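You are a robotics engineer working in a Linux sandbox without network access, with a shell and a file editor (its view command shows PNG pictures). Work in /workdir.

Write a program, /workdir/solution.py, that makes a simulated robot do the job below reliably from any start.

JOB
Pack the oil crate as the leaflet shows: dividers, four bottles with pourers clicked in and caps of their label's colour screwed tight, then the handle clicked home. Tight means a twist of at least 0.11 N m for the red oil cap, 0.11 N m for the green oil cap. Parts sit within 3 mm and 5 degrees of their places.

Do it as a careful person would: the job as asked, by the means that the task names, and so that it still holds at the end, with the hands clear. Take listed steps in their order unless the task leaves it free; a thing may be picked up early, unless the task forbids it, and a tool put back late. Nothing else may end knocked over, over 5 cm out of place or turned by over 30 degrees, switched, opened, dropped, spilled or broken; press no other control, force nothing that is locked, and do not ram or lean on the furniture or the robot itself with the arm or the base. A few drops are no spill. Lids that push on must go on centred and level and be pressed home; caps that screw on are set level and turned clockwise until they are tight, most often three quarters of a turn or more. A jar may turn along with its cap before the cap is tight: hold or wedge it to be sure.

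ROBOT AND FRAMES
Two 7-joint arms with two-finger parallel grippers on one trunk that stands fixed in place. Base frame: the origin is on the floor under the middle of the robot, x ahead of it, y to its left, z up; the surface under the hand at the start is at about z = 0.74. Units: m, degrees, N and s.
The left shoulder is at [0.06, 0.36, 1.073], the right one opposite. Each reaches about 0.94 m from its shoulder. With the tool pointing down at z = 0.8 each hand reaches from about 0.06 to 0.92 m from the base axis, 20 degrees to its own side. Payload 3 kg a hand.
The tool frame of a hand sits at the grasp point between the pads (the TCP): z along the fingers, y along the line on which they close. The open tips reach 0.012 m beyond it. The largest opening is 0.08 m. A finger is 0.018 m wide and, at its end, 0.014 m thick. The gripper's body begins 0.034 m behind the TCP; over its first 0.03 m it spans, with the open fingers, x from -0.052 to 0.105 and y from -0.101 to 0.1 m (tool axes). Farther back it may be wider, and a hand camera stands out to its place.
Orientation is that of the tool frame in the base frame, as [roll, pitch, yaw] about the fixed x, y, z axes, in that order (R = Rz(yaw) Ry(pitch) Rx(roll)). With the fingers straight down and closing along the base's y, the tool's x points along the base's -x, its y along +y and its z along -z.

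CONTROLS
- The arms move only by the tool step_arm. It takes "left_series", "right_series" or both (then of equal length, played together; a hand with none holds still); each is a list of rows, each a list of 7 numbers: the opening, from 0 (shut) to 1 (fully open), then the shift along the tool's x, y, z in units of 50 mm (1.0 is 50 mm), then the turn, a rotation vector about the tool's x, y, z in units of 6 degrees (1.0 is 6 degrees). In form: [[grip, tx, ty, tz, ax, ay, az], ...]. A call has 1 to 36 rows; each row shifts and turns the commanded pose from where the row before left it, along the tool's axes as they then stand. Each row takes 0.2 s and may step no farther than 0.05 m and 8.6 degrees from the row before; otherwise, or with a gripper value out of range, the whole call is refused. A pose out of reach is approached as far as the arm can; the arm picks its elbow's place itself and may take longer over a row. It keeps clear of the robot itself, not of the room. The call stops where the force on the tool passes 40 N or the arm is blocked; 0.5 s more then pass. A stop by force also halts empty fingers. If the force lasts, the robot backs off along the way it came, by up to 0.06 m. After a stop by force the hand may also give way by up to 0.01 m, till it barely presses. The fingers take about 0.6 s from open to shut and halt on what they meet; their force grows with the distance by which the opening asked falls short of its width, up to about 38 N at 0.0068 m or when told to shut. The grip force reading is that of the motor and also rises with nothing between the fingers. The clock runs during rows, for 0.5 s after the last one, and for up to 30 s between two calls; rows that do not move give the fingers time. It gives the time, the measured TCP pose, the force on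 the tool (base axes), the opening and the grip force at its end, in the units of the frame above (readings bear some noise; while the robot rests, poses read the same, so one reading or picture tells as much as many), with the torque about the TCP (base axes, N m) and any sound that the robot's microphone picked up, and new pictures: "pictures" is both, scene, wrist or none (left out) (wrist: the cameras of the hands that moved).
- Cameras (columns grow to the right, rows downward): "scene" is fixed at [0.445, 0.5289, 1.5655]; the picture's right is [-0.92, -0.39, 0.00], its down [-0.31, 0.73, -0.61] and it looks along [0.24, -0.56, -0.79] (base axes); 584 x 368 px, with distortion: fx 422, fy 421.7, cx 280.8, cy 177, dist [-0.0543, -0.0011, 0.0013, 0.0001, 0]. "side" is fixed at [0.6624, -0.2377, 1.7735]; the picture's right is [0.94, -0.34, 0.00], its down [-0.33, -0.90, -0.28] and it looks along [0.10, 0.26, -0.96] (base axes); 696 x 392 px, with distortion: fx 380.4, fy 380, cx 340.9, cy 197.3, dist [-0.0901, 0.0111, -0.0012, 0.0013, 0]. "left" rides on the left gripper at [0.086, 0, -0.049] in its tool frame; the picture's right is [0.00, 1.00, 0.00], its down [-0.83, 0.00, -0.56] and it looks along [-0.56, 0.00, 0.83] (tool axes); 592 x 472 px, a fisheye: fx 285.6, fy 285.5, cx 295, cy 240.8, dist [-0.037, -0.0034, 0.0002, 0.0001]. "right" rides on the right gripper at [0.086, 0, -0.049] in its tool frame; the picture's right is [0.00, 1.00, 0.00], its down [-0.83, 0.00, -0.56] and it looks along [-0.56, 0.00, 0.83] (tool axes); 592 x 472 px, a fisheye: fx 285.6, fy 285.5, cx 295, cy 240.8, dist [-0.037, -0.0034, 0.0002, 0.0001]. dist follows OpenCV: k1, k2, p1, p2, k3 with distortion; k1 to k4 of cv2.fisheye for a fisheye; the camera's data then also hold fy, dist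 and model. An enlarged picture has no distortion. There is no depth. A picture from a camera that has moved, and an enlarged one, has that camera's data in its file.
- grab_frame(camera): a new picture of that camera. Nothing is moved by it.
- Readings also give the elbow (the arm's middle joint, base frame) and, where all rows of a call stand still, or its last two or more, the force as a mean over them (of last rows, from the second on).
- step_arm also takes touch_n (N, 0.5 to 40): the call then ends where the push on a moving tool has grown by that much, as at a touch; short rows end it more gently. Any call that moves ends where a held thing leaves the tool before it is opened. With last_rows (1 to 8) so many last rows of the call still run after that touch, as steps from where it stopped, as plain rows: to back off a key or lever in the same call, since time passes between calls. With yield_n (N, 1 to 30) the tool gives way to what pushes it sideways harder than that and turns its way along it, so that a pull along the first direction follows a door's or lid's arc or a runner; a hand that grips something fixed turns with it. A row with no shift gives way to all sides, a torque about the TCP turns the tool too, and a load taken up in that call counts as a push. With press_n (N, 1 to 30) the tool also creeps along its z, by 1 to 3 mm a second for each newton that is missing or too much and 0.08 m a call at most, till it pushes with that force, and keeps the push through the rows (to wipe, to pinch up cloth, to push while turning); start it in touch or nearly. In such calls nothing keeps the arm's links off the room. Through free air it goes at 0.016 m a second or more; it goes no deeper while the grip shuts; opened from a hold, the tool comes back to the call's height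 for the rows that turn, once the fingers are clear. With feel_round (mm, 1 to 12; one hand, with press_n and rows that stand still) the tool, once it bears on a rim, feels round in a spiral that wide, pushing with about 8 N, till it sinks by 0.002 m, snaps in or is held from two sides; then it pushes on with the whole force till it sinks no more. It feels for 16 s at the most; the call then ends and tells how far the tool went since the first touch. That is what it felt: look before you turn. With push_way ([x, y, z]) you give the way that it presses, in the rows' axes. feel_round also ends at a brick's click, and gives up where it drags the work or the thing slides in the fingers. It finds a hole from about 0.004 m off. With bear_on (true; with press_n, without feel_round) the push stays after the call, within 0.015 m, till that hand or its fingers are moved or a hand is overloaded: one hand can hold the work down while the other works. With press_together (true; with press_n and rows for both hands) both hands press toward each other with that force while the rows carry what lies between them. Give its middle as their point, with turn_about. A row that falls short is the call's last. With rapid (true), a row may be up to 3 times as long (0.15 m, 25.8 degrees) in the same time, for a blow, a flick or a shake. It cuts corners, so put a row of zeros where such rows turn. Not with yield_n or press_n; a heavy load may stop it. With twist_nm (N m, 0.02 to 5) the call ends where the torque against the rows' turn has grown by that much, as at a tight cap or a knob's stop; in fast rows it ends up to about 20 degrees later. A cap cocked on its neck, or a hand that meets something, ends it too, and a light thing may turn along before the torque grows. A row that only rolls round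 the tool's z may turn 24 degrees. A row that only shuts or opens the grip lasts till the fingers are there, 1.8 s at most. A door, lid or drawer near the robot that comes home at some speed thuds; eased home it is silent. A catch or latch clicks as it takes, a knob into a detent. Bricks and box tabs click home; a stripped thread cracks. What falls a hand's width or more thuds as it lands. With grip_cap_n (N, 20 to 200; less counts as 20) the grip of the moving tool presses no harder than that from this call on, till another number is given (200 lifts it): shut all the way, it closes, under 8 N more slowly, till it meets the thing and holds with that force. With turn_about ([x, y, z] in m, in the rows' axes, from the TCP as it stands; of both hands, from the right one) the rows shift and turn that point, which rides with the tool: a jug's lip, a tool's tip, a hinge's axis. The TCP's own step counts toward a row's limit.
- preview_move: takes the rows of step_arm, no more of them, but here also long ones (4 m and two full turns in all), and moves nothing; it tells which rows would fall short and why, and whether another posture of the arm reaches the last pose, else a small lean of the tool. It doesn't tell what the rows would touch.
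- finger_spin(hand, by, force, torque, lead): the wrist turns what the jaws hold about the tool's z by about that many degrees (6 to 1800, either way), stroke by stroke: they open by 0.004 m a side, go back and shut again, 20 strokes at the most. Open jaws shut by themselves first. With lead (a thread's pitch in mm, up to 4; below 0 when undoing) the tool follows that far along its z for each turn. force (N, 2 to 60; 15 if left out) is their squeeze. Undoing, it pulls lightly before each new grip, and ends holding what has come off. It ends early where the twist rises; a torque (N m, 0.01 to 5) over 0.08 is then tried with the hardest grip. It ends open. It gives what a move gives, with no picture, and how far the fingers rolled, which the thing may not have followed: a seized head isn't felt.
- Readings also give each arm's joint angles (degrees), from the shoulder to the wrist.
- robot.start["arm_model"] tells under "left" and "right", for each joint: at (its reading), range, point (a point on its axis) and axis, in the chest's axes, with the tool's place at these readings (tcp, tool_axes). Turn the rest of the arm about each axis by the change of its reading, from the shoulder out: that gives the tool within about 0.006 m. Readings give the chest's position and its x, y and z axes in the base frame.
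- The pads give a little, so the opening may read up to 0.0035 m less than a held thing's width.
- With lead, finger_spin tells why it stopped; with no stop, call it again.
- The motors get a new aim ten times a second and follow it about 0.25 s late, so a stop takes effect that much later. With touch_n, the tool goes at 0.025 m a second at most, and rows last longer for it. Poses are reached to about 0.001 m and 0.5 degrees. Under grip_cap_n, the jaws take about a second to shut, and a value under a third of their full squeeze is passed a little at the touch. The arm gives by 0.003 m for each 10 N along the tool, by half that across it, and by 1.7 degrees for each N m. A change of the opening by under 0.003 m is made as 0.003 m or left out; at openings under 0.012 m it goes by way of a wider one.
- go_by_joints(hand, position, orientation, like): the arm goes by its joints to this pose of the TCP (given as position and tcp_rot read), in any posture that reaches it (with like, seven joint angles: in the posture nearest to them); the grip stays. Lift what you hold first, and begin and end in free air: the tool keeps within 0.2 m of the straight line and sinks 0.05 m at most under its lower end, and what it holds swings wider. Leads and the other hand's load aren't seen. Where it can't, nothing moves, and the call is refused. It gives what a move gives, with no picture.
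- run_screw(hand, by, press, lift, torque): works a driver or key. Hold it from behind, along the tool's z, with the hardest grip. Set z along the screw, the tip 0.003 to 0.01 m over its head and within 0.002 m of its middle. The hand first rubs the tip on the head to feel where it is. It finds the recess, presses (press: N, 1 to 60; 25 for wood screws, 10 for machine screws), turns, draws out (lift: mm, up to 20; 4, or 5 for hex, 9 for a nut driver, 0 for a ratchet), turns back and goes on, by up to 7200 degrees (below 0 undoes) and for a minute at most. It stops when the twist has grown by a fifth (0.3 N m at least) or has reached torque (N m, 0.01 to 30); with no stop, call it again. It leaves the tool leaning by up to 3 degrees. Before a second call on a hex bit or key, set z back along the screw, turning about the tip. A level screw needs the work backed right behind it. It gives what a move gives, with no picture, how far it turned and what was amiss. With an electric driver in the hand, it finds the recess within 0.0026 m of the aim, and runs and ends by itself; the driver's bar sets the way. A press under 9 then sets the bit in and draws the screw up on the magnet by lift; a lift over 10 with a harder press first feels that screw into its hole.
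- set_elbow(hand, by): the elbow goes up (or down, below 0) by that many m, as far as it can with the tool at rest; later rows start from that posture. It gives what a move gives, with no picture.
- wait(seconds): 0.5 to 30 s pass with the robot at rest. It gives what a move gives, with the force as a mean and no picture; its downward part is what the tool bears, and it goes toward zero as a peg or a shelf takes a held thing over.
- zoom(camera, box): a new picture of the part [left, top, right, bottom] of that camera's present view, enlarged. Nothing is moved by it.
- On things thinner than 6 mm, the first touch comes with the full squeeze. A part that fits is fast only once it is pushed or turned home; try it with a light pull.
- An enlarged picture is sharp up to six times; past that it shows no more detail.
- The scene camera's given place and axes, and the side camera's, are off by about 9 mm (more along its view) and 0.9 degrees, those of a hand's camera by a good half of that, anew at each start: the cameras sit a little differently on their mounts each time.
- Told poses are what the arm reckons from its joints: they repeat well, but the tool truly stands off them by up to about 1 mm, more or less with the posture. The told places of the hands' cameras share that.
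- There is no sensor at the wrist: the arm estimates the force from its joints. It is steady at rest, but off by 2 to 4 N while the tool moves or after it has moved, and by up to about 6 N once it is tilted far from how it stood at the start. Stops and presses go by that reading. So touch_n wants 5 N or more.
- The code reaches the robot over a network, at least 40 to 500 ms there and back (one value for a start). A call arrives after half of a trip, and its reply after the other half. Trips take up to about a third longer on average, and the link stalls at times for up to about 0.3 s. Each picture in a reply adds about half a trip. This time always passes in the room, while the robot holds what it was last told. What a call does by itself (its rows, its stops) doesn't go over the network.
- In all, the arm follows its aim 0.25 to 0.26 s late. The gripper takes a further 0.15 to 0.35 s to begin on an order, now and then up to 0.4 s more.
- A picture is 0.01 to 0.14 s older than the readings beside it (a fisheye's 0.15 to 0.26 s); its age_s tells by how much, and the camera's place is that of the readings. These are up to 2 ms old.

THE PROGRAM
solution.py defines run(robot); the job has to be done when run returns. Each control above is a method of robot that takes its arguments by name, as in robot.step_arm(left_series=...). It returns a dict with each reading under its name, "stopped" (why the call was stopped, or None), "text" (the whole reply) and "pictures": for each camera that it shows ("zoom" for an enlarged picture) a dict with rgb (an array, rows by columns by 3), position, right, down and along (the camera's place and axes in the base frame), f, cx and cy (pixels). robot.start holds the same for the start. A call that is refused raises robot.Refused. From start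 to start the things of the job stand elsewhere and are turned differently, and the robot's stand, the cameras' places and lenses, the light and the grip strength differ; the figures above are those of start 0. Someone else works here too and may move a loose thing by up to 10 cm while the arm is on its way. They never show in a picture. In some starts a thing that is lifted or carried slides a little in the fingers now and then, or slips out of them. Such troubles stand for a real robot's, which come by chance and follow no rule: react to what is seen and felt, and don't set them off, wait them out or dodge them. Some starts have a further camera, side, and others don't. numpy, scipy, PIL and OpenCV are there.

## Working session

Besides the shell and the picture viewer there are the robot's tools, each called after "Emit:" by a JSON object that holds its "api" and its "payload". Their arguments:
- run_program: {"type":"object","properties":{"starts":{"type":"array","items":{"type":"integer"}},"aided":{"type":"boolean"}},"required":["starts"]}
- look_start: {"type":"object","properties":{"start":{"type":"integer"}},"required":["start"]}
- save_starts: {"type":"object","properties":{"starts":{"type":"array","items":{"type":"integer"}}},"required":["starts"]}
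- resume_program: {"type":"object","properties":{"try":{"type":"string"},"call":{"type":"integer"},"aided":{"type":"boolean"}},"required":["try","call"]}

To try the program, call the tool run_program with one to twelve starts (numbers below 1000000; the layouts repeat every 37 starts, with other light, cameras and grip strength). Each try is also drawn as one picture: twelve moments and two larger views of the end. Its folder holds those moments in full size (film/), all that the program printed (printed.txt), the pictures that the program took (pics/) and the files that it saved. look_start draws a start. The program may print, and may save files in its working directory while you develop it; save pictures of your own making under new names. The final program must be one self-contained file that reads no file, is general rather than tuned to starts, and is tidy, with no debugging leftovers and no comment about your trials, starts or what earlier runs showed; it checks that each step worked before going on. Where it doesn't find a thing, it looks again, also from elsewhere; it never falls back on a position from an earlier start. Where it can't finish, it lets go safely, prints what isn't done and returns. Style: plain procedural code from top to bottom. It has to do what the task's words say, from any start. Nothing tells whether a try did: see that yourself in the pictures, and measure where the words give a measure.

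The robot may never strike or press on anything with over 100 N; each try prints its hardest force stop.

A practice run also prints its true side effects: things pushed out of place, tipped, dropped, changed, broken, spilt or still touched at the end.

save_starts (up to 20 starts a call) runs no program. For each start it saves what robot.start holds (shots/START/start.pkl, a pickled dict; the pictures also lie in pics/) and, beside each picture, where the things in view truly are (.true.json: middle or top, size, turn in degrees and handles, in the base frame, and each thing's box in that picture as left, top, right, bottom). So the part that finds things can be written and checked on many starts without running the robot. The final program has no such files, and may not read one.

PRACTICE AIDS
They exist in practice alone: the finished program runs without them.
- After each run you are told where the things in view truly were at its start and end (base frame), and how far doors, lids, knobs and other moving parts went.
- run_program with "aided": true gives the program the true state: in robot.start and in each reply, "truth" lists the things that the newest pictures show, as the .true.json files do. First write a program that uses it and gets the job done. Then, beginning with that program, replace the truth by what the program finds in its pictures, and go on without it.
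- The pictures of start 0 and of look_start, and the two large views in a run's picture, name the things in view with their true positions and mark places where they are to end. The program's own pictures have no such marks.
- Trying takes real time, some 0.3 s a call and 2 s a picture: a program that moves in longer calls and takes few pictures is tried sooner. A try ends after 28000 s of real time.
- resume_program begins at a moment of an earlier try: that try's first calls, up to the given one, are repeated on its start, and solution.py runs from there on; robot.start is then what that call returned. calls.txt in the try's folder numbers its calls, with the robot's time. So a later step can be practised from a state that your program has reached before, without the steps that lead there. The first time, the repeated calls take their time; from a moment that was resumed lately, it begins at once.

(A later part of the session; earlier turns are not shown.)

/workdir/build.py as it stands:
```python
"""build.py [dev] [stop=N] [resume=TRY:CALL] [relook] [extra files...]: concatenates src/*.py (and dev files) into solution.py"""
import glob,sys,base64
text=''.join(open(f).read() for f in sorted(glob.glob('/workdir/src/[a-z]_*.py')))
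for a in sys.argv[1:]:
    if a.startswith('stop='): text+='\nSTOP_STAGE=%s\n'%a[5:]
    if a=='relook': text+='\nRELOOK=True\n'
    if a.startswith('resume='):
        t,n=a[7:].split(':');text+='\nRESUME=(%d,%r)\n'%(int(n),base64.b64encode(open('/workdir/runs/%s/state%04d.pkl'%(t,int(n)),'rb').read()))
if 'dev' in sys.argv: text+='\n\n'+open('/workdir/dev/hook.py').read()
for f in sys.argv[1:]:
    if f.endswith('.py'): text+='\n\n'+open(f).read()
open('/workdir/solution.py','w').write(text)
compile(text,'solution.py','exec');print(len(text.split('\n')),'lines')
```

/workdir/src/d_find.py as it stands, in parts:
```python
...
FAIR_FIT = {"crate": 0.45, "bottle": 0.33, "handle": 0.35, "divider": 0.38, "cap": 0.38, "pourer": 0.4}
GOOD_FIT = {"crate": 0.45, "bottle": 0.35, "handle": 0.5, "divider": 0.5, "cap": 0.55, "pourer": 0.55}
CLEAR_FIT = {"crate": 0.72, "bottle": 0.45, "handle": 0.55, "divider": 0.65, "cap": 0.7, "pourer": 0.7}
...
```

```bash
cd /workdir && sed -i 's/"bottle": 0.35, "handle": 0.5, "divider": 0.5/"bottle": 0.35, "handle": 0.48, "divider": 0.5/' src/d_find.py && cat dev/fz.py && cat src/g_plan.py
```

```text
"""planning fuzzer: fz.py MODE FROM TO [v]; MODE none|move|drop|crate"""
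from fv import *
import base,os
def first_states():
    S={}
    for d in sorted(glob.glob('/workdir/runs/03[1-9]_*')+glob.glob('/workdir/runs/04[0-26-9]_*')+glob.glob('/workdir/runs/0[5-9]*')):
        f=sorted(glob.glob(d+'/state*.pkl'))
        if f and int(f[0][-8:-4])<12: S[int(d.split('start')[1])%37]=(d.split('/')[-1],int(f[0][-8:-4]))
    return S
S=first_states();F=SimpleNamespace()
def sync(): world.reading={h+k:v for h in HANDS for k,v in (('_position',world.aim[h][:3,3]),('_tcp_rot',Rotation.from_matrix(world.aim[h][:3,:3]).as_euler('xyz',degrees=True)),('_gripper_width',.08),('_joint angles',[0]*7))}
def group(t): return [t]+[o for o in world.things if o.seat] if t is world.crate else [t]
def is_free(t,pose,gap):
    c=apply(pose,SHAPES[t.kind].cloud);low=c[c[:,2]<c[:,2].min()+.012]
    if room_at(low).min()<.002: return False
    o=np.vstack([cloud_of(x) for x in world.things if x not in group(t)])
    inside=abs(apply(inverse(world.crate.pose),c)[:,:2]).max(1).min()<.06 and t is not world.crate
    return cKDTree(o[:,:2]).query(c[:,:2])[0].min()>gap and not inside
def levelled(t,pose):
    c=apply(pose,SHAPES[t.kind].cloud);return shifted(pose,(level_at(c.mean(0))-c[:,2].min())*UP)
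def shove(t):
    for _ in range(40):
        m=t.pose[:3,3];p=levelled(t,frame(m+F.rng.uniform(.04,.1)*heading(F.rng.uniform(0,360)),(0,0,F.rng.uniform(-25,25)))@shifted(t.pose,-m))
        if is_free(t,p,.012): relocate(t,p);F.log.append('MOVED %s to %s'%(t.kind,middle_of(t).round(3)));return True
def drop(t,plan):
    for _ in range(200):
        a=F.rng.random();at=a*plan.pick[:3,3]+(1-a)*plan.put[:3,3]+F.rng.normal(0,.04,3)
        turns=[r[0] for r in RESTS[t.kind]]+[(180,0,0)]*('cap' in t.kind) if is_round(t) else [(90,0,0)]
        p=levelled(t,upright(*at,F.rng.uniform(0,360))@resting(t.kind,turns[F.rng.integers(len(turns))]))
        if is_free(t,p,.002): t.pose=p;F.log.append('DROPPED %s at %s tilt %.0f'%(t.kind,middle_of(t).round(3),tilt_of(p)));return True
class Again(Exception): pass
def take(plan):
    t=plan.thing;F.n+=1;h=plan.hand
    F.log.append('%s %s%s%s c%.1f'%(h[0],t.kind,'' if hasattr(plan,'seat') else ' PARK',' PASS'*bool(plan.passing),plan.cost))
    if F.n>=F.at and not F.hit:
        if F.mode=='move' and t.kind not in STANDS: F.hit=shove(t)
        elif F.mode=='crate': F.hit=shove(world.crate)
        elif F.mode=='drop' and is_round(t): F.hit=drop(t,plan)
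        elif F.mode=='big' and not is_round(t) and t is not world.crate: F.hit=drop(t,plan)
        if F.hit: raise Again()
    world.busy={h};world.aim[h]=plan.put;sync();F.cost=max(F.cost,plan.cost)
def set_down(plan):
    t=plan.thing;p=plan.target
    if is_round(t):
        ts=[r[0][1] for r in RESTS[t.kind]]+[180];tl=min(ts,key=lambda x:abs(x-tilt_of(p)-10*(tilt_of(p)<35)*0))
        p=levelled(t,upright(*apply(p,SHAPES[t.kind].middle),bearing(p[:3,2]))@resting(t.kind,(0,tl,0)))
    relocate(t,p)
def pack(plan):
    take(plan);t,s=plan.thing,plan.seat;t.seat,s.part,s.done=s,t,True;t.pose=seat_pose(s)@plan.turn
def let_go(h,t,p):
    if t is world.crate: F.log.append('DRAG %s'%(p-t.pose)[:2,3].round(2))
    relocate(t,p)
def slide(thing):
    plan=base.plan_slide(thing)
    if not plan or plan.blockers: return plan and base.clear_way(plan,plan.swept)
    F.log.append('SLIDE');thing.pose=plan.end.pose;return True
def look_over_table():
    pass
for k,v in dict(take=take,set_down=set_down,pack=pack,let_go=let_go,slide_clear=slide,can_take=lambda p:True,move=lambda *a,**k:None,look_over_table=look_over_table).items(): setattr(base,k,v)
def episode(mode,seed):
    t,n=S[sorted(S)[seed%len(S)]];load_state(t,n);world.failed_picks=[];world.dropped=[];sync()
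    for x in world.seats: x.done=getattr(x,'done',False)
    F.rng=np.random.default_rng(seed);F.mode,F.n,F.hit,F.log,F.cost=mode,0,False,[],0;F.at=F.rng.integers(1,19);res='steps';F.name=t
    for _ in range(34):
        if not open_seats(): res='ok';break
        try: base.work_on(open_seats())
        except Again: pass
        except Trouble as e: res=str(e);break
    return res
if __name__=='__main__':
    mode=sys.argv[1];bad=0;t0=time.time();seeds=range(int(sys.argv[2]),int(sys.argv[3])) if sys.argv[2].isdigit() else eval(sys.argv[2])
    for seed in seeds:
        r=episode(mode,seed);bad+=r!='ok'
        if r!='ok' or 'v' in sys.argv or F.n>26: print(seed,F.name,r,'n',F.n,'cost %.1f'%F.cost,[l for l in F.log if l[0].isupper() or 'vv' in sys.argv],flush=True)
    print('layouts',len(S),'bad',bad,'of',len(seeds),'%.0fs'%(time.time()-t0))
def draw(name):
    im=np.full((900,520,3),255,np.uint8)
    def px(p): return np.c_[(p[:,0]-.42)*1000,(.4-p[:,1])*1000].astype(int)
    for u in px(world.fixtures): cv2.circle(im,tuple(map(int,u)),1,(170,170,170),-1)
    for t in world.things:
        col={'r':(0,0,220),'g':(0,160,0),'p':(200,0,0)}.get(t.kind[0],(0,120,170))
        for s in SHAPES[t.kind].solids: cv2.polylines(im,[cv2.convexHull(px(apply(t.pose,s.corners)).astype(np.int32))],True,col,1,cv2.LINE_AA)
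    cv2.putText(im,name,(5,15),0,.5,(0,0,0));return im


# ---------------------------------------------------------------- choosing grips and ways

# For each family: how wide it is between the pads, and how much wider the fingers open around it.
GRIP_WIDTH = {"crate": 0.0088, "divider": 0.005, "bottle": 0.026, "pourer": 0.013, "cap": 0.032, "handle": 0.013}
GRIP_PLAY = {"crate": 0.016, "divider": 0.018, "bottle": 0.016, "pourer": 0.014, "cap": 0.016, "handle": 0.016}
RELEASE_PLAY = 0.008

# Where along its axis a toppled thing is held, and how wide it is there.
TOPPLED_GRIP = {"pourer": (0.0105, 0.0225), "cap": (0.015, 0.032)}

STEEPEST_LEAN = 55
FINGERTIP = 0.012


def hand_boxes(opening):
    """Low and high corners of the boxes that make up the half of a hand on its +y side."""
    half = opening / 2
    return np.array([[(-0.0095, half, -0.008), (0.0095, half + 0.0145, FINGERTIP)],
                     [(-0.012, half + 0.004, -0.034), (0.012, half + 0.026, -0.008)],
                     [(-0.026, 0, -0.105), (0.026, 0.103, -0.034)],
                     [(-0.053, 0, -0.09), (0.106, 0.017, -0.034)],
                     [(-0.05, 0, -0.2), (0.05, 0.105, -0.105)]])


def hand_points(opening, step):
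    half = np.vstack([grid(*[np.linspace(a, b, int((b - a) / step) + 2) for a, b in box.T])
                      for box in hand_boxes(opening)])
    return np.vstack([half, half * (1, -1, 1)])


HAND_CORNERS = hand_points(0.04, 1)


def obstacles(*ignored):
    """Points of all that stands around, and the thing to which each belongs."""
    things = [thing for thing in world.things
              if not (thing.holder or thing in ignored or thing.seat and world.crate.holder)]
    clouds = [world.fixtures] + [cloud_of(thing) for thing in things]
    return np.vstack(clouds), np.repeat(np.array([None] + things), [len(cloud) for cloud in clouds])


def is_toppled(thing):
    """Tells of a small part whether it lies; one hand can stand it up."""
    return is_round(thing) and tilt_of(thing.pose) > 20


def has_fallen(thing):
    """Tells of a big part whether it lies; it takes both hands to bring it upright."""
    return not is_round(thing) and (slant_of if thing.kind == "divider" else tilt_of)(thing.pose) > 20


def can_park(thing):
    return thing is not None and not thing.seat and family(thing) in ("bottle", "pourer", "cap")


def gaps_to_hand(local, opening):
    """Distances from the hand of points that are given in the tool's axes."""
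    boxes, local = hand_boxes(opening)[:, :, None], np.c_[local[:, 0], abs(local[:, 1]), local[:, 2]]
    return np.linalg.norm(np.maximum(boxes[:, 0] - local, local - boxes[:, 1]).clip(0), axis=2).min(0)


def off_middle(hand, tool):
    return abs(angles_of(hand, tool)[0] - middle_yaw(hand, tool[:3, 3]))


def rate(hand, tool, opening, around):
    """The cost of a tool pose, and the loose things that would have to make way for it."""
    spare, twist = spare_reach(hand, tool), off_middle(hand, tool)
    if spare < 0.004 or twist > 150 or SIDE[hand] * tool[1, 3] < -0.25 or tilt_of(tool) < 180 - STEEPEST_LEAN:
        return np.inf, set()
    corners = apply(tool, HAND_CORNERS)
    if (corners[:, 2] - level_at(corners)).min() < 0.0005:
        return np.inf, set()
    points, owners = around
    local = apply(inverse(tool), points)
    near = (abs(local[:, :2]).max(1) < 0.13) & (local[:, 2] < 0.03)
    gaps = gaps_to_hand(local[near], opening)
    blockers = set(filter(can_park, set(owners[near][gaps < 0.004])))
    gap = gaps[[owner not in blockers for owner in owners[near]] if blockers else ...].min(initial=1)
    if gap < 0.001:
        return np.inf, set()
    cost = ramp(gap, 0.016, 0.004) + 6 * ramp(gap, 0.004, 0.001) + ramp(spare, 0.02, 0.004) + 0.4 * (twist / 150) ** 2
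    return cost + 3 * len(blockers), blockers


def way_to_hold(hold, width, cost=0.0, lean=np.eye(4), rest=np.eye(4), slack=0.003):
    """The tool's pose in a thing's axes; the thing may follow a lean of the tool, and may be put down at a slant."""
    return SimpleNamespace(hold=hold, width=width, cost=cost, lean=lean, rest=rest, slack=slack)


def toppled_holds(thing):
    """Holds from the side of the thing's top, each with the least slant at which it can then be put down."""
    (height, width), tilt = TOPPLED_GRIP[family(thing)], tilt_of(thing.pose)
    upward = thing.pose[2, :3]
    spins = [bearing(-upward)] if tilt < 170 else range(0, 360, 30)
    slants = sorted(turn[1] + more for turn, _, _ in RESTS[thing.kind] for more in range(0, 32, 2))
    rests = [resting(thing.kind, (0, slant, 0)) for slant in slants if slant < tilt - 20]
    ways = []
    for spin, pitch, yaw, beyond in grid(spins, span(54, 3), (0, 180), (0, 0.003, 0.006)):
        hold = frame((0, 0, height), (0, pitch - tilt, 0)) @ tool_pose((0, 0, beyond), yaw)
        rest = next((rest for rest in rests if apply(rest @ hold, HAND_CORNERS)[:, 2].min() > 0.002), None)
        if rest is not None:
            spun = upright(0, 0, 0, spin)
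            steepest = max(abs(pitch), abs(pitch - tilt + tilt_of(rest)))
            cost = 0.15 * tilt_of(rest) + 0.02 * steepest + 50 * beyond
            ways.append(way_to_hold(spun @ hold, width, cost, rest=rest @ inverse(spun)))
    return ways


def rough_holds(thing):
    """Steeply leaning holds on a small part, which serve only to carry it, as it rests, to a place with more room."""
    middle, ways = apply(thing.pose, TOPPLED_GRIP[family(thing)][0] * UP), []
    rest = shifted(thing.pose, -vec(*middle[:2], cloud_of(thing)[:, 2].min()))
    for yaw, pitch, beyond in grid(range(0, 360, 15), span(48, 8), (0, 0.004, 0.008)):
        tool = tool_pose(middle, yaw) @ frame(turn=(0, pitch, 0)) @ frame((0, 0, -beyond))
        width = np.ptp(cloud_of(thing) @ tool[:3, 1])
        askew = abs(np.sin(2 * np.arccos(np.clip(thing.pose[:3, 2] @ tool[:3, 1], -1, 1))))
        cost = 0.03 * abs(pitch) + 150 * beyond + 2 * askew
        ways.append(way_to_hold(inverse(thing.pose) @ tool, width, cost, rest=rest, slack=0.35 * width))
    return ways


def pinches(thing):
    """Holds across the width of a big part that lies, which leave its top free for the other hand."""
    if family(thing) == "divider":
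        sites = [(frame((along, 0, 0.028), (side, 0, 0)), 0.056) for side, along in grid((90, -90), (-0.046, 0.046))]
        beyonds, pitches, rolls = (0.006, 0.0105, 0.012), span(15, 15), span(18, 3)
    elif family(thing) == "bottle":
        sites = [(upright(0, 0, 0.05 + along, side) @ frame(turn=(0, 90, 0)), 0.058 if side % 90 else 0.046)
                 for side, along in grid(range(0, 360, 45), span(0.03, 0.015))]
        beyonds, pitches, rolls = (0, 0.006, 0.012), span(45, 15), [0]
    else:
        sites = [(frame((leg, 0, 0.08 + along), (side, 0, 0)) @ upright(0, 0, 0, 90), 0.0055)
                 for leg, side, along in grid((-0.06325, 0.06325), (90, -90), span(0.03, 0.015))]
        sites += [(frame((leg * 0.06325, 0, along), (0, leg * turn, 0)), 0.018) for leg in (1, -1)
                  for along, turn in ((0.08, 90), (0.05, 90), (0.02, 90), (0.02, 127), (0.02, 135))]
        beyonds, pitches, rolls = (0, 0.005, 0.009), span(15, 15), [0]
    ways = []
    for (site, width), beyond, pitch, roll in product(sites, beyonds, pitches, rolls):
        turned = site @ frame(turn=(roll, pitch, 0))
        if abs((thing.pose @ turned)[2, 1]) < (0.08 if roll else 0.4) and tilt_of(thing.pose @ turned) < STEEPEST_LEAN:
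            sunk, across = width * np.sin(np.radians(abs(roll))) / 2, width * np.cos(np.radians(roll))
            cost = 150 * beyond + 0.04 * abs(pitch) + 0.1 * abs(roll)
            for yaw in (0, 180):
                hold = turned @ tool_pose((0, 0, beyond - sunk), yaw)
                ways.append(way_to_hold(hold, across, cost, slack=0.25 * width + 0.002))
    return ways


def divider_holds(thing):
    """Holds on the upper edge; a standing divider has play in its stand and follows a slight roll of the tool."""
    fallen, ways = has_fallen(thing), []
    edges, rolls = ((0, 180), [0]) if fallen else ([180 * (tilt_of(thing.pose) > 90)], span(14, 2))
    for edge, along, yaw, roll in grid(edges, (0, -0.016, 0.016, -0.028, 0.028), (0, 180), rolls):
        hold = frame((0, 0, 0.028), (edge, 0, 0)) @ tool_pose((along, 0, 0.019), yaw)
        lean = frame((0, 0, 0.041), (roll, 0, 0)) @ frame((0, 0, -0.041))
        if fallen or abs((thing.pose @ hold @ lean)[2, 1]) < np.sin(np.radians(7)):
            ways.append(way_to_hold(hold, GRIP_WIDTH["divider"], 60 * abs(along) + 0.3 * abs(roll), lean))
    return ways


def holds(thing):
    width = GRIP_WIDTH[family(thing)]
    if is_toppled(thing):
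        return toppled_holds(thing)
    if family(thing) == "crate":
        return [way_to_hold(upright(0, 0, 0, side) @ tool_pose((0.0556, along, 0.058), yaw), width)
                for side, along, yaw in grid(range(0, 360, 90), (-0.027, 0.027), (90, -90))]
    if family(thing) == "divider":
        return divider_holds(thing)
    if family(thing) == "handle":
        return [way_to_hold(tool_pose((0, 0, 0.15), yaw, (roll, 0, 0)), width, 0.15 * abs(roll))
                for yaw, roll in grid((0, 180), span(24, 3))]
    height = {"bottle": 0.121, "pourer": 0.0265, "cap": 0.027}[family(thing)]
    return [way_to_hold(tool_pose((0, 0, height + 0.00012 * abs(pitch)), yaw) @ frame(turn=(0, pitch, 0)),
                        width, 0.6 * abs(pitch))
            for yaw, pitch in grid(range(0, 360, 15), span(14, 7))]


def failures_near(hand, pick):
    """The cost of trying again what went wrong before."""
    return 3 * sum(hand == other and apart(pick, failed) < 0.02 and np.linalg.norm(turn_of(inverse(pick) @ failed)) < 25
                   for other, failed in world.failed_picks)


def reachable(hand, thing, ways):
    """Those of the ways that are open to this hand where the thing rests, cheapest first."""
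    around, options = obstacles(thing), []
    for way in sorted(ways, key=lambda way: way.cost):
        if options and way.cost > min(option.cost for option in options) + 4:
            break
        pick = thing.pose @ way.hold @ way.lean
        cost, blockers = rate(hand, pick, way.width + GRIP_PLAY[family(thing)], around)
        cost += failures_near(hand, pick)
        if cost < np.inf:
            options.append(amended(way, cost=way.cost + cost, hand=hand, thing=thing, pick=pick,
                                   blockers=blockers, passing=None))
    return sorted(options, key=lambda option: option.cost)


def hands_clear(pinch, way, leeway):
    """Tells whether both hands can hold one thing in these ways, and whether each can draw back from there."""
    points = hand_points(way.width + leeway, 0.012)
    between = inverse(pinch.hold) @ way.hold
    apart_by = [frame((0, 0, back)) @ between for back in (0, 0.03, 0.06)]
    apart_by += [between @ frame((0, 0, -back)) for back in (0.03, 0.06)]
    return all(gaps_to_hand(apply(pose, points), pinch.width + leeway).min() > 0.007 for pose in apart_by)


def meeting_pose(thing, holds_of, most_twist, most_lean):
    """The pose at which both hands can hold a thing, each leaning in from its own side; or None."""
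    left, right = [holds_of[hand] for hand in HANDS]
    turn = Rotation.align_vectors([-UP, (0, -1, 0)], [left[:3, 2] + right[:3, 2], left[:3, 2] - right[:3, 2]])[0]
    vee = frame(turn=turn.as_rotvec(degrees=True)) @ frame(-(left[:3, 3] + right[:3, 3]) / 2)
    points = np.vstack([SHAPES[thing.kind].cloud, apply(left, HAND_CORNERS), apply(right, HAND_CORNERS)])
    height = max(1.02, TABLE + 0.19 - apply(vee, points)[:, 2].min())
    for yaw in sorted(span(40, 20), key=abs):
        pose = upright(min(tray[0, 3] for tray in world.trays) - 0.06, 0, height, yaw) @ vee
        if all(off_middle(hand, pose @ hold) < most_twist and spare_reach(hand, pose @ hold) > 0.02
               and tilt_of(pose @ hold) > 180 - most_lean for hand, hold in holds_of.items()):
            return pose
    return None


def passed_on(hand, thing):
    """The ways in which this hand can get a fallen thing from the other one, which pinches it as it lies."""
    giver, options = OTHER[hand], []
    first_steps = reachable(giver, thing, pinches(thing))[:40]
    for way in [way for way in holds(thing) if way.cost < 2]:
        for (strain, most_twist, most_lean), pinch in product(((4, 110, 50), (8, 135, 50), (16, 135, 70)), first_steps):
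            meeting = meeting_pose(thing, {giver: pinch.hold, hand: way.hold}, most_twist, most_lean)
            if meeting is not None and hands_clear(pinch, way, GRIP_PLAY[family(thing)]):
                options.append(amended(way, cost=strain + pinch.cost + way.cost, hand=hand, thing=thing,
                                       pick=pinch.pick, blockers=pinch.blockers, passing=pinch, meeting=meeting))
                break
    return options


def pick_options(hand, thing, ways_to_hold=holds):
    """The ways in which this hand can come to hold the thing, cheapest first."""
    options = reachable(hand, thing, ways_to_hold(thing))[:4 if is_round(thing) else 30]
    return sorted(options + (passed_on(hand, thing) if has_fallen(thing) else []), key=lambda option: option.cost)


def all_pick_options(thing, ways_to_hold=holds):
    options = [option for hand in HANDS for option in pick_options(hand, thing, ways_to_hold)]
    return sorted(options, key=lambda option: option.cost)


def turned_away(thing, pose):
    """The cost of laying a small part down with its top away from the robot, where it is hard to take again."""
    if not is_round(thing) or tilt_of(pose) < 45:
        return 0
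    return abs(wrap(bearing(pose[:3, 2]) - bearing(-pose[:3, 3]))) / 30


def plan_move(options, targets, ignored=()):
    """The cheapest pick together with a way to put the thing at one of the target poses, or None."""
    best = None
    for option in options:
        hand, around = option.hand, obstacles(option.thing, *ignored)
        for target in targets:
            if best and option.cost >= best.cost:
                break
            put = target @ option.rest @ option.hold
            cost, blockers = rate(hand, put, option.width + RELEASE_PLAY, around)
            cost += option.cost + abs(angles_of(hand, put)[0] - angles_of(hand, option.pick)[0]) / 900
            cost += turned_away(option.thing, target @ option.rest)
            if cost < (best.cost if best else np.inf):
                blockers |= option.blockers
                best = amended(option, cost=cost, blockers=blockers, target=target @ option.rest, put=put)
    return best


def turned_alike(pose, step):
    return [pose @ upright(0, 0, 0, yaw) for yaw in range(0, 360, step)]


def within_reach(hand, tool):
    toward = heading(bearing(SHOULDER[hand] - tool[:3, 3]))
    while spare_reach(hand, tool) < 0.004:
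        tool = shifted(tool, 0.003 * toward)
    return tool


def route_down(hand, goal):
    """Poses that lead to a goal close by: level till over it, then down."""
    return [shifted(goal, max(0, world.aim[hand][2, 3] - goal[2, 3]) * UP), goal]


def skyline(points, spread):
    """A function that tells how far given points lie below the highest of these points within the spread."""
    origin = vec(AREA[0][0] - 0.3, AREA[1][0] - 0.3)
    heights = np.full((260, 400), TRAY, np.float32)

    def cells(places):
        return tuple(np.clip(((places[:, :2] - origin) / 0.005).astype(int), 0, np.array(heights.shape) - 1).T)

    np.maximum.at(heights, cells(points), points[:, 2])
    heights = cv2.dilate(heights, cv2.getStructuringElement(cv2.MORPH_ELLIPSE, (2 * round(spread / 0.005) + 1,) * 2))
    return lambda places: heights[cells(places)] - places[:, 2]


def route(hand, goal):
    """Poses that lead to the goal: up, across above all that stands between, and down."""
    start, held, depth_of = world.aim[hand], held_by(hand), skyline(obstacles()[0], 0.02)
    body = hand_points(max(width_of(hand), world.opening[hand]), 0.015)
    if held:
        body = np.vstack([body, apply(held.grip, SHAPES[held.kind].cloud) + 0.012 * UP])
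    top = max(start[2, 3], goal[2, 3])
    for pose in [start] + steps_between(hand, start, goal, 0.015):
        top = max(top, pose[2, 3] + 0.015 + depth_of(apply(pose, body)).max())
    corners = [shifted(pose, (top - pose[2, 3]) * UP) for pose in (start, goal) if top > pose[2, 3] + 0.001]
    return [within_reach(hand, corner) for corner in corners] + [goal]


def lying_flat(thing):
    """The pose of a fallen part once it has sunk flat on the table."""
    sides = [thing.pose[:3, :3] @ heading(side) for side in range(90, 450, 90 if family(thing) == "bottle" else 180)]
    middle = middle_of(thing)
    pose = frame(middle, turn_between(max(sides, key=lambda side: side[2]), UP)) @ shifted(thing.pose, -middle)
    return shifted(pose, (TABLE - apply(pose, SHAPES[thing.kind].cloud)[:, 2].min()) * UP)


def slides(thing):
    """Straight ways along which a fallen part can slide to where it can be pinched, each with its cost and blockers."""
    points, owners = around = obstacles(thing)
    loose = np.array([can_park(owner) for owner in owners])
    depth_of, cloud, flat = skyline(points[~loose], 0.005), cloud_of(thing), Thing(thing.kind, lying_flat(thing))
    level_pinches = [pinch for pinch in pinches(flat) if tilt_of(flat.pose @ pinch.hold) > 179]
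    for direction, length in grid(range(0, 360, 20), np.arange(0.02, 0.17, 0.02)):
        way = length * heading(direction)
        swept = [cloud + part * way for part in np.linspace(0, 1, 12)]
        snags = [(depth_of(places) > 0.006).sum() for places in swept]
        end = Thing(thing.kind, shifted(flat.pose, way + (level_at(middle_of(flat) + way) - TABLE) * UP))
        if room_at(cloud_of(end)).min() < 0.003 or depth_of(cloud_of(end)).max() > 0.006:
            continue
        cost, blockers = min((rate(hand, end.pose @ pinch.hold, pinch.width + GRIP_PLAY[family(thing)], around)
                              for hand in HANDS for pinch in level_pinches), key=lambda rating: rating[0])
        met = set(owners[loose][cKDTree(np.vstack(swept)[:, :2]).query(points[loose, :2])[0] < 0.01])
        cost += 15 * length + 3 * len(met - blockers) + 100 * (max(snags) - snags[0]) / len(cloud)
        if cost < np.inf:
            yield SimpleNamespace(cost=cost, blockers=blockers | met, way=way, end=end, swept=np.vstack(swept))


def plan_slide(thing):
    """The cheapest way to slide a fallen part to open ground under shut fingers, or None."""
    around, best, middle = obstacles(thing), None, middle_of(thing)
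    spots = middle + 0.6 * (cloud_of(thing)[::len(cloud_of(thing)) // 16] - middle)
    spots[:, 2] += skyline(cloud_of(thing), 0.01)(spots) + FINGERTIP
    for slide in sorted(slides(thing), key=lambda slide: slide.cost)[:6]:
        for hand, spot, yaw in product(HANDS, spots, range(0, 360, 30)):
            last = vec(*(spot + slide.way)[:2], cloud_of(slide.end)[:, 2].max() + FINGERTIP)
            tools = [tool_pose(place, yaw) for place in np.linspace(spot, last, 4)]
            cost = slide.cost + 30 * np.linalg.norm((spot - middle)[:2]) + failures_near(hand, tools[0])
            blockers = slide.blockers
            for tool in tools:
                if cost < (best.cost if best else np.inf):
                    more, in_the_way = rate(hand, tool, 0, around)
                    cost, blockers = cost + more - 3 * len(in_the_way & blockers), blockers | in_the_way
            if cost < (best.cost if best else np.inf):
                best = amended(slide, cost=cost, blockers=blockers, hand=hand, thing=thing, width=0,
                               pick=tools[0], put=tools[-1], passing=None)
    return best
```

```bash
cd /workdir/dev && export OMP_NUM_THREADS=1 OPENBLAS_NUM_THREADS=1
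(timeout 500 python fz.py none 0 37 > /tmp/o0.txt 2>&1; timeout 300 python fz.py drop 0 30 >> /tmp/o0.txt 2>&1) & timeout 560 python fz.py big 0 37 > /tmp/o1.txt 2>&1; cat /tmp/o0.txt /tmp/o1.txt | cut -c1-260
```

```text
layouts 37 bad 0 of 37 224s
11 061_start159 no way is found to pack a divider n 6 cost 8.4 ['DROPPED divider at [0.77  0.125 0.747] tilt 90']
30 046_start67 no way is found to pack a divider n 5 cost 9.5 ['DROPPED divider at [0.781 0.192 0.747] tilt 90']
35 060_start146 no way is found to pack a divider n 5 cost 8.6 ['DROPPED divider at [0.789 0.166 0.747] tilt 90']
layouts 37 bad 3 of 37 262s
```

```bash
cd /workdir && pkill -f fz.py; cat /tmp/o0.txt | cut -c1-200; printf "FAMS=['handle'];KMAX=12\n" > /tmp/cfg.py; python build.py dev dev/x9.py /tmp/cfg.py
```

```text
layouts 37 bad 0 of 37 224s
2586 lines
```

Emit:
{"api": "run_program", "payload": {"starts": [177,178,179,180,181,182,183,184], "aided": true}}

```text
start 177: the program ran to its end; ended at 1308 s after 477 calls; force stops 0; side effects: none; picture: runs/069_start177/film.png
truly, at the start (base frame, m): oil gift crate middle [0.793, -0.095, 0.773], turned -92.0 degrees; slotted divider middle [0.845, 0.135, 0.773], turned -90.0 degrees; slotted divider middle [0.89, 0.135, 0.773], turned -90.0 degrees; sesame oil bottle middle [0.754, 0.172, 0.809], turned -12.0 degrees; sesame oil bottle middle [0.794, -0.42, 0.809], turned -79.0 degrees; perilla oil bottle middle [0.757, 0.057, 0.809], turned 39.0 degrees; perilla oil bottle middle [0.799, -0.306, 0.809], turned -179.0 degrees; oil pourer middle [0.791, 0.282, 0.751], turned 132.0 degrees; red oil cap middle [0.603, 0.075, 0.755], turned 65.0 degrees; oil pourer middle [0.695, -0.416, 0.756], turned -78.0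 degrees; red oil cap middle [0.66, -0.183, 0.755], turned 41.0 degrees; oil pourer middle [0.637, 0.139, 0.756], turned 99.0 degrees; green oil cap middle [0.604, 0.272, 0.755], turned -124.0 degrees; oil pourer middle [0.668, -0.32, 0.756], turned -171.0 degrees; green oil cap middle [0.64, -0.375, 0.76], turned 166.0 degrees; crate handle middle [0.87, -0.359, 0.825], turned -91.0 degrees
truly, at the end (base frame, m): oil gift crate middle [0.65, -0.074, 0.773], turned -93.0 degrees; slotted divider middle [0.65, -0.074, 0.776], turned -93.0 degrees; slotted divider middle [0.65, -0.074, 0.776], turned -3.0 degrees; sesame oil bottle middle [0.621, -0.099, 0.812], turned -93.0 degrees; sesame oil bottle middle [0.625, -0.047, 0.812], turned -93.0 degrees; perilla oil bottle middle [0.678, -0.049, 0.812], turned 89.0 degrees; perilla oil bottle middle [0.675, -0.102, 0.812], turned -92.0 degrees; red oil cap middle [0.625, -0.047, 0.879], turned 60.0 degrees; red oil cap middle [0.621, -0.099, 0.879], turned 9.0 degrees; green oil cap middle [0.675, -0.102, 0.879], turned -123.0 degrees; green oil cap middle [0.678, -0.049, 0.879], turned 122.0 degrees; crate handle middle [0.65, -0.074, 0.856], turned 87.0 degrees
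Trouble: the green cap isn't where it was.
Trouble: the handle slipped out of the right hand.
The crate is packed.
VERDICT 15 []

start 178: the program ran to its end; ended at 1246 s after 457 calls; force stops 0; side effects: none; picture: runs/069_start178/film.png
truly, at the start (base frame, m): oil gift crate middle [0.749, -0.041, 0.773], turned 123.0 degrees; slotted divider middle [0.849, 0.213, 0.773], turned -91.0 degrees; slotted divider middle [0.894, 0.212, 0.773], turned -91.0 degrees; sesame oil bottle middle [0.757, 0.309, 0.809], turned 20.0 degrees; sesame oil bottle middle [0.77, -0.325, 0.809], turned -90.0 degrees; perilla oil bottle middle [0.742, 0.221, 0.809], turned 10.0 degrees; perilla oil bottle middle [0.783, -0.241, 0.809], turned 27.0 degrees; oil pourer middle [0.606, 0.092, 0.751], turned 119.0 degrees; red oil cap middle [0.699, 0.148, 0.76], turned 18.0 degrees; oil pourer middle [0.677, -0.301, 0.756], turned -155.0 degrees; red oil cap middle [0.67, -0.19, 0.76], turned -90.0 degrees; oil pourer middle [0.673, 0.215, 0.756], turned -126.0 degrees; green oil cap middle [0.665, 0.283, 0.76], turned -48.0 degrees; oil pourer middle [0.666, -0.249, 0.756], turned 42.0 degrees; green oil cap middle [0.598, -0.384, 0.755], turned 177.0 degrees; crate handle middle [0.88, -0.275, 0.825], turned -90.0 degrees
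truly, at the end (base frame, m): oil gift crate middle [0.675, -0.039, 0.773], turned 121.0 degrees; slotted divider middle [0.675, -0.039, 0.776], turned -59.0 degrees; slotted divider middle [0.675, -0.039, 0.776], turned -149.0 degrees; sesame oil bottle middle [0.639, -0.03, 0.812], turned -58.0 degrees; sesame oil bottle middle [0.665, -0.075, 0.812], turned -59.0 degrees; perilla oil bottle middle [0.712, -0.047, 0.812], turned -58.0 degrees; perilla oil bottle middle [0.684, -0.003, 0.812], turned 121.0 degrees; red oil cap middle [0.665, -0.075, 0.879], turned 2.0 degrees; red oil cap middle [0.639, -0.029, 0.879], turned -89.0 degrees; green oil cap middle [0.712, -0.047, 0.879], turned -63.0 degrees; green oil cap middle [0.684, -0.003, 0.879], turned -121.0 degrees; crate handle middle [0.675, -0.039, 0.856], turned -59.0 degrees
Trouble: the handle slipped out of the right hand.
The crate is packed.
VERDICT 15 []

start 179: the program ran to its end; ended at 1604 s after 502 calls; force stops 0; side effects: none; picture: runs/069_start179/film.png
truly, at the start (base frame, m): oil gift crate middle [0.804, -0.139, 0.773], turned -129.0 degrees; slotted divider middle [0.845, 0.135, 0.773], turned -90.0 degrees; slotted divider middle [0.89, 0.135, 0.773], turned -90.0 degrees; sesame oil bottle middle [0.81, 0.23, 0.809], turned -95.0 degrees; sesame oil bottle middle [0.77, -0.433, 0.809], turned 97.0 degrees; perilla oil bottle middle [0.79, 0.042, 0.809], turned -132.0 degrees; perilla oil bottle middle [0.759, -0.356, 0.809], turned -95.0 degrees; oil pourer middle [0.717, 0.2, 0.756], turned 49.0 degrees; red oil cap middle [0.641, 0.139, 0.76], turned -6.0 degrees; oil pourer middle [0.683, -0.428, 0.756], turned -95.0 degrees; red oil cap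 middle [0.668, -0.229, 0.755], turned 148.0 degrees; oil pourer middle [0.678, 0.055, 0.756], turned -37.0 degrees; green oil cap middle [0.648, 0.244, 0.76], turned 71.0 degrees; oil pourer middle [0.665, -0.361, 0.756], turned 141.0 degrees; green oil cap middle [0.703, -0.504, 0.76], turned 122.0 degrees; crate handle middle [0.865, -0.415, 0.825], turned -95.0 degrees
truly, at the end (base frame, m): oil gift crate middle [0.65, -0.08, 0.773], turned -99.0 degrees; slotted divider middle [0.65, -0.079, 0.776], turned -99.0 degrees; slotted divider middle [0.65, -0.079, 0.776], turned -9.0 degrees; sesame oil bottle middle [0.628, -0.049, 0.812], turned -99.0 degrees; sesame oil bottle middle [0.62, -0.101, 0.812], turned -99.0 degrees; perilla oil bottle middle [0.672, -0.109, 0.812], turned -99.0 degrees; perilla oil bottle middle [0.682, -0.058, 0.812], turned -99.0 degrees; red oil cap middle [0.62, -0.101, 0.879], turned 30.0 degrees; red oil cap middle [0.628, -0.049, 0.879], turned -176.0 degrees; green oil cap middle [0.682, -0.058, 0.879], turned 0.0 degrees; green oil cap middle [0.672, -0.109, 0.879], turned -110.0 degrees; crate handle middle [0.964, -0.418, 0.757], turned -91.0 degrees; handle tray middle [0.76, -0.406, 0.752], turned -95.0 degrees; patchwork cloth middle [0.979, -0.683, 0.764], its own corners [[0.982, -0.695, 0.746], [0.95, -0.799, 0.746], [1.009, -0.647, 0.771], [0.948, -0.63, 0.754]], 15% lying open; flat bamboo basket middle [0.955, -0.695, 0.757], turned -90.0 degrees; oil crate leaflet middle [1.065, -0.118, 0.873], turned -93.0 degrees
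Trouble: the fingers didn't close well on the pourer.
Trouble: the handle slipped out of the right hand.
Trouble: the handle can't be made out.
Trouble: no way is found to pack a handle.
Trouble: no way is found to pack a handle.
Trouble: no way is found to pack a handle.
Trouble: no way is found to pack a handle.
Trouble: no way is found to pack a handle.
Trouble: no way is found to pack a handle.
VERDICT 19 ['handle OUT']

start 180: the program ran to its end; ended at 1514 s after 567 calls; force stops 0; side effects: none; picture: runs/069_start180/film.png
truly, at the start (base frame, m): oil gift crate middle [0.687, 0.012, 0.773], turned 173.0 degrees; slotted divider middle [0.695, 0.285, 0.773], turned -90.0 degrees; slotted divider middle [0.74, 0.285, 0.773], turned -90.0 degrees; sesame oil bottle middle [0.638, 0.33, 0.809], turned 178.0 degrees; sesame oil bottle middle [0.519, -0.031, 0.804], turned 43.0 degrees; perilla oil bottle middle [0.62, 0.235, 0.809], turned -90.0 degrees; perilla oil bottle middle [0.662, -0.168, 0.809], turned -13.0 degrees; oil pourer middle [0.588, 0.431, 0.751], turned -16.0 degrees; red oil cap middle [0.493, 0.285, 0.76], turned -149.0 degrees; oil pourer middle [0.523, -0.253, 0.756], turned -171.0 degrees; red oil cap middle [0.52, -0.14, 0.76], turned -90.0 degrees; oil pourer middle [0.565, 0.209, 0.756], turned 105.0 degrees; green oil cap middle [0.52, 0.37, 0.76], turned -90.0 degrees; oil pourer middle [0.563, -0.248, 0.756], turned -16.0 degrees; green oil cap middle [0.535, -0.329, 0.76], turned 136.0 degrees; crate handle middle [0.73, -0.225, 0.825], turned -90.0 degrees
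truly, at the end (base frame, m): oil gift crate middle [0.69, 0.011, 0.773], turned 174.0 degrees; slotted divider middle [0.69, 0.011, 0.776], turned -6.0 degrees; slotted divider middle [0.69, 0.011, 0.776], turned -96.0 degrees; sesame oil bottle middle [0.713, -0.019, 0.812], turned 173.0 degrees; sesame oil bottle middle [0.661, -0.013, 0.812], turned -5.0 degrees; perilla oil bottle middle [0.667, 0.041, 0.812], turned 174.0 degrees; perilla oil bottle middle [0.72, 0.035, 0.812], turned -5.0 degrees; red oil cap middle [0.714, -0.019, 0.879], turned -110.0 degrees; red oil cap middle [0.661, -0.013, 0.879], turned -110.0 degrees; green oil cap middle [0.667, 0.041, 0.879], turned -92.0 degrees; green oil cap middle [0.72, 0.035, 0.879], turned 139.0 degrees; crate handle middle [0.73, -0.224, 0.825], turned -89.0 degrees; oil crate leaflet middle [0.914, -0.005, 0.873], turned -93.0 degrees; handle tray middle [0.625, -0.224, 0.752], turned -90.0 degrees; divider tray middle [0.625, 0.285, 0.748], turned -90.0 degrees; patchwork cloth middle [0.829, -0.533, 0.764], its own corners [[0.832, -0.545, 0.746], [0.8, -0.649, 0.746], [0.859, -0.496, 0.771], [0.798, -0.48, 0.754]], 15% lying open
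Trouble: the green cap isn't where it was.
Trouble: the handle slipped out of the right hand.
Trouble: the handle can't be made out in the fingers.
Trouble: the handle can't be made out in the fingers.
Trouble: the handle can't be made out in the fingers.
Trouble: the handle can't be made out in the fingers.
Trouble: the handle can't be made out in the fingers.
Trouble: the handle can't be made out in the fingers.
Trouble: the handle can't be made out in the fingers.
VERDICT 19 ['handle OUT']

start 181: the program ran to its end; ended at 1014 s after 371 calls; force stops 0; side effects: none; picture: runs/069_start181/film.png
truly, at the start (base frame, m): oil gift crate middle [0.637, -0.005, 0.773], turned 89.0 degrees; slotted divider middle [0.698, 0.291, 0.773], turned -92.0 degrees; slotted divider middle [0.743, 0.289, 0.773], turned -92.0 degrees; sesame oil bottle middle [0.646, 0.344, 0.809], turned 145.0 degrees; sesame oil bottle middle [0.62, -0.275, 0.809], turned -90.0 degrees; perilla oil bottle middle [0.619, 0.206, 0.809], turned 157.0 degrees; perilla oil bottle middle [0.596, -0.164, 0.809], turned 35.0 degrees; oil pourer middle [0.49, 0.138, 0.751], turned -166.0 degrees; red oil cap middle [0.504, 0.198, 0.76], turned 159.0 degrees; oil pourer middle [0.565, -0.281, 0.756], turned -60.0 degrees; red oil cap middle [0.52, -0.14, 0.76], turned -90.0 degrees; oil pourer middle [0.498, 0.257, 0.756], turned -165.0 degrees; green oil cap middle [0.548, 0.403, 0.76], turned -105.0 degrees; oil pourer middle [0.538, -0.189, 0.756], turned 6.0 degrees; green oil cap middle [0.498, -0.372, 0.755], turned 146.0 degrees; crate handle middle [0.73, -0.225, 0.825], turned -90.0 degrees
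truly, at the end (base frame, m): oil gift crate middle [0.642, -0.005, 0.773], turned 89.0 degrees; slotted divider middle [0.643, -0.005, 0.776], turned -1.0 degrees; sesame oil bottle middle [0.615, -0.031, 0.812], turned 89.0 degrees; sesame oil bottle middle [0.617, 0.022, 0.812], turned -92.0 degrees; perilla oil bottle middle [0.668, -0.033, 0.812], turned 89.0 degrees; perilla oil bottle middle [0.669, 0.021, 0.812], turned 90.0 degrees; red oil cap middle [0.617, 0.022, 0.879], turned 156.0 degrees; red oil cap middle [0.615, -0.031, 0.879], turned -92.0 degrees; green oil cap middle [0.668, -0.033, 0.879], turned -147.0 degrees; green oil cap middle [0.669, 0.021, 0.879], turned 104.0 degrees; crate handle middle [0.642, -0.005, 0.856], turned -91.0 degrees; divider tray middle [0.628, 0.294, 0.748], turned -92.0 degrees; handle tray middle [0.625, -0.225, 0.752], turned -90.0 degrees
Trouble: the handle slipped out of the right hand.
The crate is packed.
VERDICT 17 []

start 182: the program ran to its end; ended at 1207 s after 434 calls; force stops 0; side effects: none; picture: runs/069_start182/film.png
truly, at the start (base frame, m): oil gift crate middle [0.772, -0.06, 0.773], turned 128.0 degrees; slotted divider middle [0.797, 0.202, 0.773], turned -89.0 degrees; slotted divider middle [0.842, 0.203, 0.773], turned -89.0 degrees; sesame oil bottle middle [0.724, 0.277, 0.809], turned -133.0 degrees; sesame oil bottle middle [0.705, -0.366, 0.809], turned 152.0 degrees; perilla oil bottle middle [0.69, 0.158, 0.809], turned -83.0 degrees; perilla oil bottle middle [0.747, -0.272, 0.809], turned 29.0 degrees; oil pourer middle [0.664, 0.306, 0.756], turned -105.0 degrees; red oil cap middle [0.628, 0.127, 0.76], turned 126.0 degrees; oil pourer middle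 [0.627, -0.308, 0.756], turned -33.0 degrees; red oil cap middle [0.623, -0.146, 0.755], turned -62.0 degrees; oil pourer middle [0.553, 0.116, 0.751], turned 64.0 degrees; green oil cap middle [0.605, 0.261, 0.76], turned -6.0 degrees; oil pourer middle [0.672, -0.289, 0.756], turned 0.0 degrees; green oil cap middle [0.553, -0.386, 0.755], turned 89.0 degrees; crate handle middle [0.83, -0.325, 0.825], turned -90.0 degrees
truly, at the end (base frame, m): oil gift crate middle [0.715, -0.019, 0.773], turned 125.0 degrees; sesame oil bottle middle [0.708, -0.055, 0.812], turned 125.0 degrees; sesame oil bottle middle [0.678, -0.012, 0.812], turned 125.0 degrees; perilla oil bottle middle [0.723, 0.018, 0.812], turned -55.0 degrees; perilla oil bottle middle [0.752, -0.025, 0.812], turned 127.0 degrees; red oil cap middle [0.678, -0.012, 0.879], turned 131.0 degrees; red oil cap middle [0.708, -0.055, 0.879], turned -56.0 degrees; green oil cap middle [0.752, -0.026, 0.879], turned -16.0 degrees; green oil cap middle [0.723, 0.018, 0.879], turned 166.0 degrees; crate handle middle [0.715, -0.019, 0.856], turned -55.0 degrees
Trouble: the pourer slipped out of the right hand.
Trouble: the handle slipped out of the right hand.
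The crate is packed.
VERDICT 15 []

start 183: the program ran to its end; ended at 1225 s after 450 calls; force stops 0; side effects: none; picture: runs/069_start183/film.png
truly, at the start (base frame, m): oil gift crate middle [0.781, -0.12, 0.773], turned 62.0 degrees; slotted divider middle [0.845, 0.135, 0.773], turned -90.0 degrees; slotted divider middle [0.89, 0.134, 0.773], turned -90.0 degrees; sesame oil bottle middle [0.756, 0.233, 0.809], turned 104.0 degrees; sesame oil bottle middle [0.743, -0.41, 0.809], turned 70.0 degrees; perilla oil bottle middle [0.757, 0.065, 0.809], turned 37.0 degrees; perilla oil bottle middle [0.751, -0.288, 0.809], turned 50.0 degrees; oil pourer middle [0.727, 0.15, 0.756], turned 9.0 degrees; red oil cap middle [0.663, 0.037, 0.76], turned -112.0 degrees; oil pourer middle [0.663, -0.413, 0.756], turned -27.0 degrees; red oil cap middle [0.66, -0.297, 0.76], turned 157.0 degrees; oil pourer middle [0.663, 0.115, 0.756], turned -96.0 degrees; green oil cap middle [0.67, 0.22, 0.76], turned -90.0 degrees; oil pourer middle [0.662, -0.205, 0.751], turned -39.0 degrees; green oil cap middle [0.711, -0.472, 0.76], turned -107.0 degrees; crate handle middle [0.88, -0.375, 0.825], turned -90.0 degrees
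truly, at the end (base frame, m): oil gift crate middle [0.649, -0.078, 0.773], turned 92.0 degrees; sesame oil bottle middle [0.621, -0.052, 0.812], turned 93.0 degrees; sesame oil bottle middle [0.622, -0.105, 0.812], turned 92.0 degrees; perilla oil bottle middle [0.676, -0.104, 0.812], turned 92.0 degrees; perilla oil bottle middle [0.674, -0.051, 0.812], turned 92.0 degrees; red oil cap middle [0.621, -0.052, 0.879], turned -63.0 degrees; red oil cap middle [0.622, -0.105, 0.879], turned 157.0 degrees; green oil cap middle [0.676, -0.104, 0.879], turned -73.0 degrees; green oil cap middle [0.674, -0.051, 0.879], turned -59.0 degrees; crate handle middle [0.649, -0.078, 0.856], turned 92.0 degrees
Trouble: the pourer isn't where it was.
Trouble: the handle slipped out of the right hand.
Trouble: the handle slipped out of the right hand.
The crate is packed.
VERDICT 15 []

start 184: the program ran to its end; ended at 1294 s after 467 calls; force stops 0; side effects: none; picture: runs/069_start184/film.png
truly, at the start (base frame, m): oil gift crate middle [0.784, -0.089, 0.773], turned 122.0 degrees; slotted divider middle [0.795, 0.185, 0.773], turned -90.0 degrees; slotted divider middle [0.84, 0.185, 0.773], turned -90.0 degrees; sesame oil bottle middle [0.727, 0.259, 0.809], turned -94.0 degrees; sesame oil bottle middle [0.739, -0.37, 0.809], turned -76.0 degrees; perilla oil bottle middle [0.69, 0.129, 0.809], turned -130.0 degrees; perilla oil bottle middle [0.731, -0.249, 0.809], turned -42.0 degrees; oil pourer middle [0.587, 0.228, 0.756], turned 113.0 degrees; red oil cap middle [0.633, 0.196, 0.76], turned 167.0 degrees; oil pourer middle [0.634, -0.381, 0.756], turned -86.0 degrees; red oil cap middle [0.619, -0.134, 0.755], turned 152.0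 degrees; oil pourer middle [0.555, 0.173, 0.751], turned -35.0 degrees; green oil cap middle [0.688, 0.337, 0.755], turned 150.0 degrees; oil pourer middle [0.647, -0.285, 0.756], turned 165.0 degrees; green oil cap middle [0.569, -0.278, 0.76], turned 49.0 degrees; crate handle middle [0.811, -0.34, 0.825], turned -86.0 degrees
truly, at the end (base frame, m): oil gift crate middle [0.671, -0.051, 0.773], turned 137.0 degrees; slotted divider middle [0.672, -0.051, 0.776], turned -43.0 degrees; slotted divider middle [0.671, -0.051, 0.776], turned 47.0 degrees; sesame oil bottle middle [0.635, -0.053, 0.812], turned -43.0 degrees; sesame oil bottle middle [0.674, -0.089, 0.812], turned -43.0 degrees; perilla oil bottle middle [0.709, -0.05, 0.812], turned 137.0 degrees; perilla oil bottle middle [0.671, -0.013, 0.812], turned -43.0 degrees; red oil cap middle [0.635, -0.053, 0.879], turned -162.0 degrees; red oil cap middle [0.674, -0.089, 0.879], turned -160.0 degrees; green oil cap middle [0.709, -0.05, 0.879], turned 153.0 degrees; green oil cap middle [0.671, -0.013, 0.879], turned 53.0 degrees; crate handle middle [0.671, -0.051, 0.856], turned -42.0 degrees; handle tray middle [0.706, -0.347, 0.752], turned -86.0 degrees
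Trouble: the divider slipped out of the left hand.
Trouble: the hand met something on its way to the divider.
Trouble: the handle slipped out of the right hand.
The crate is packed.
VERDICT 17 []
```

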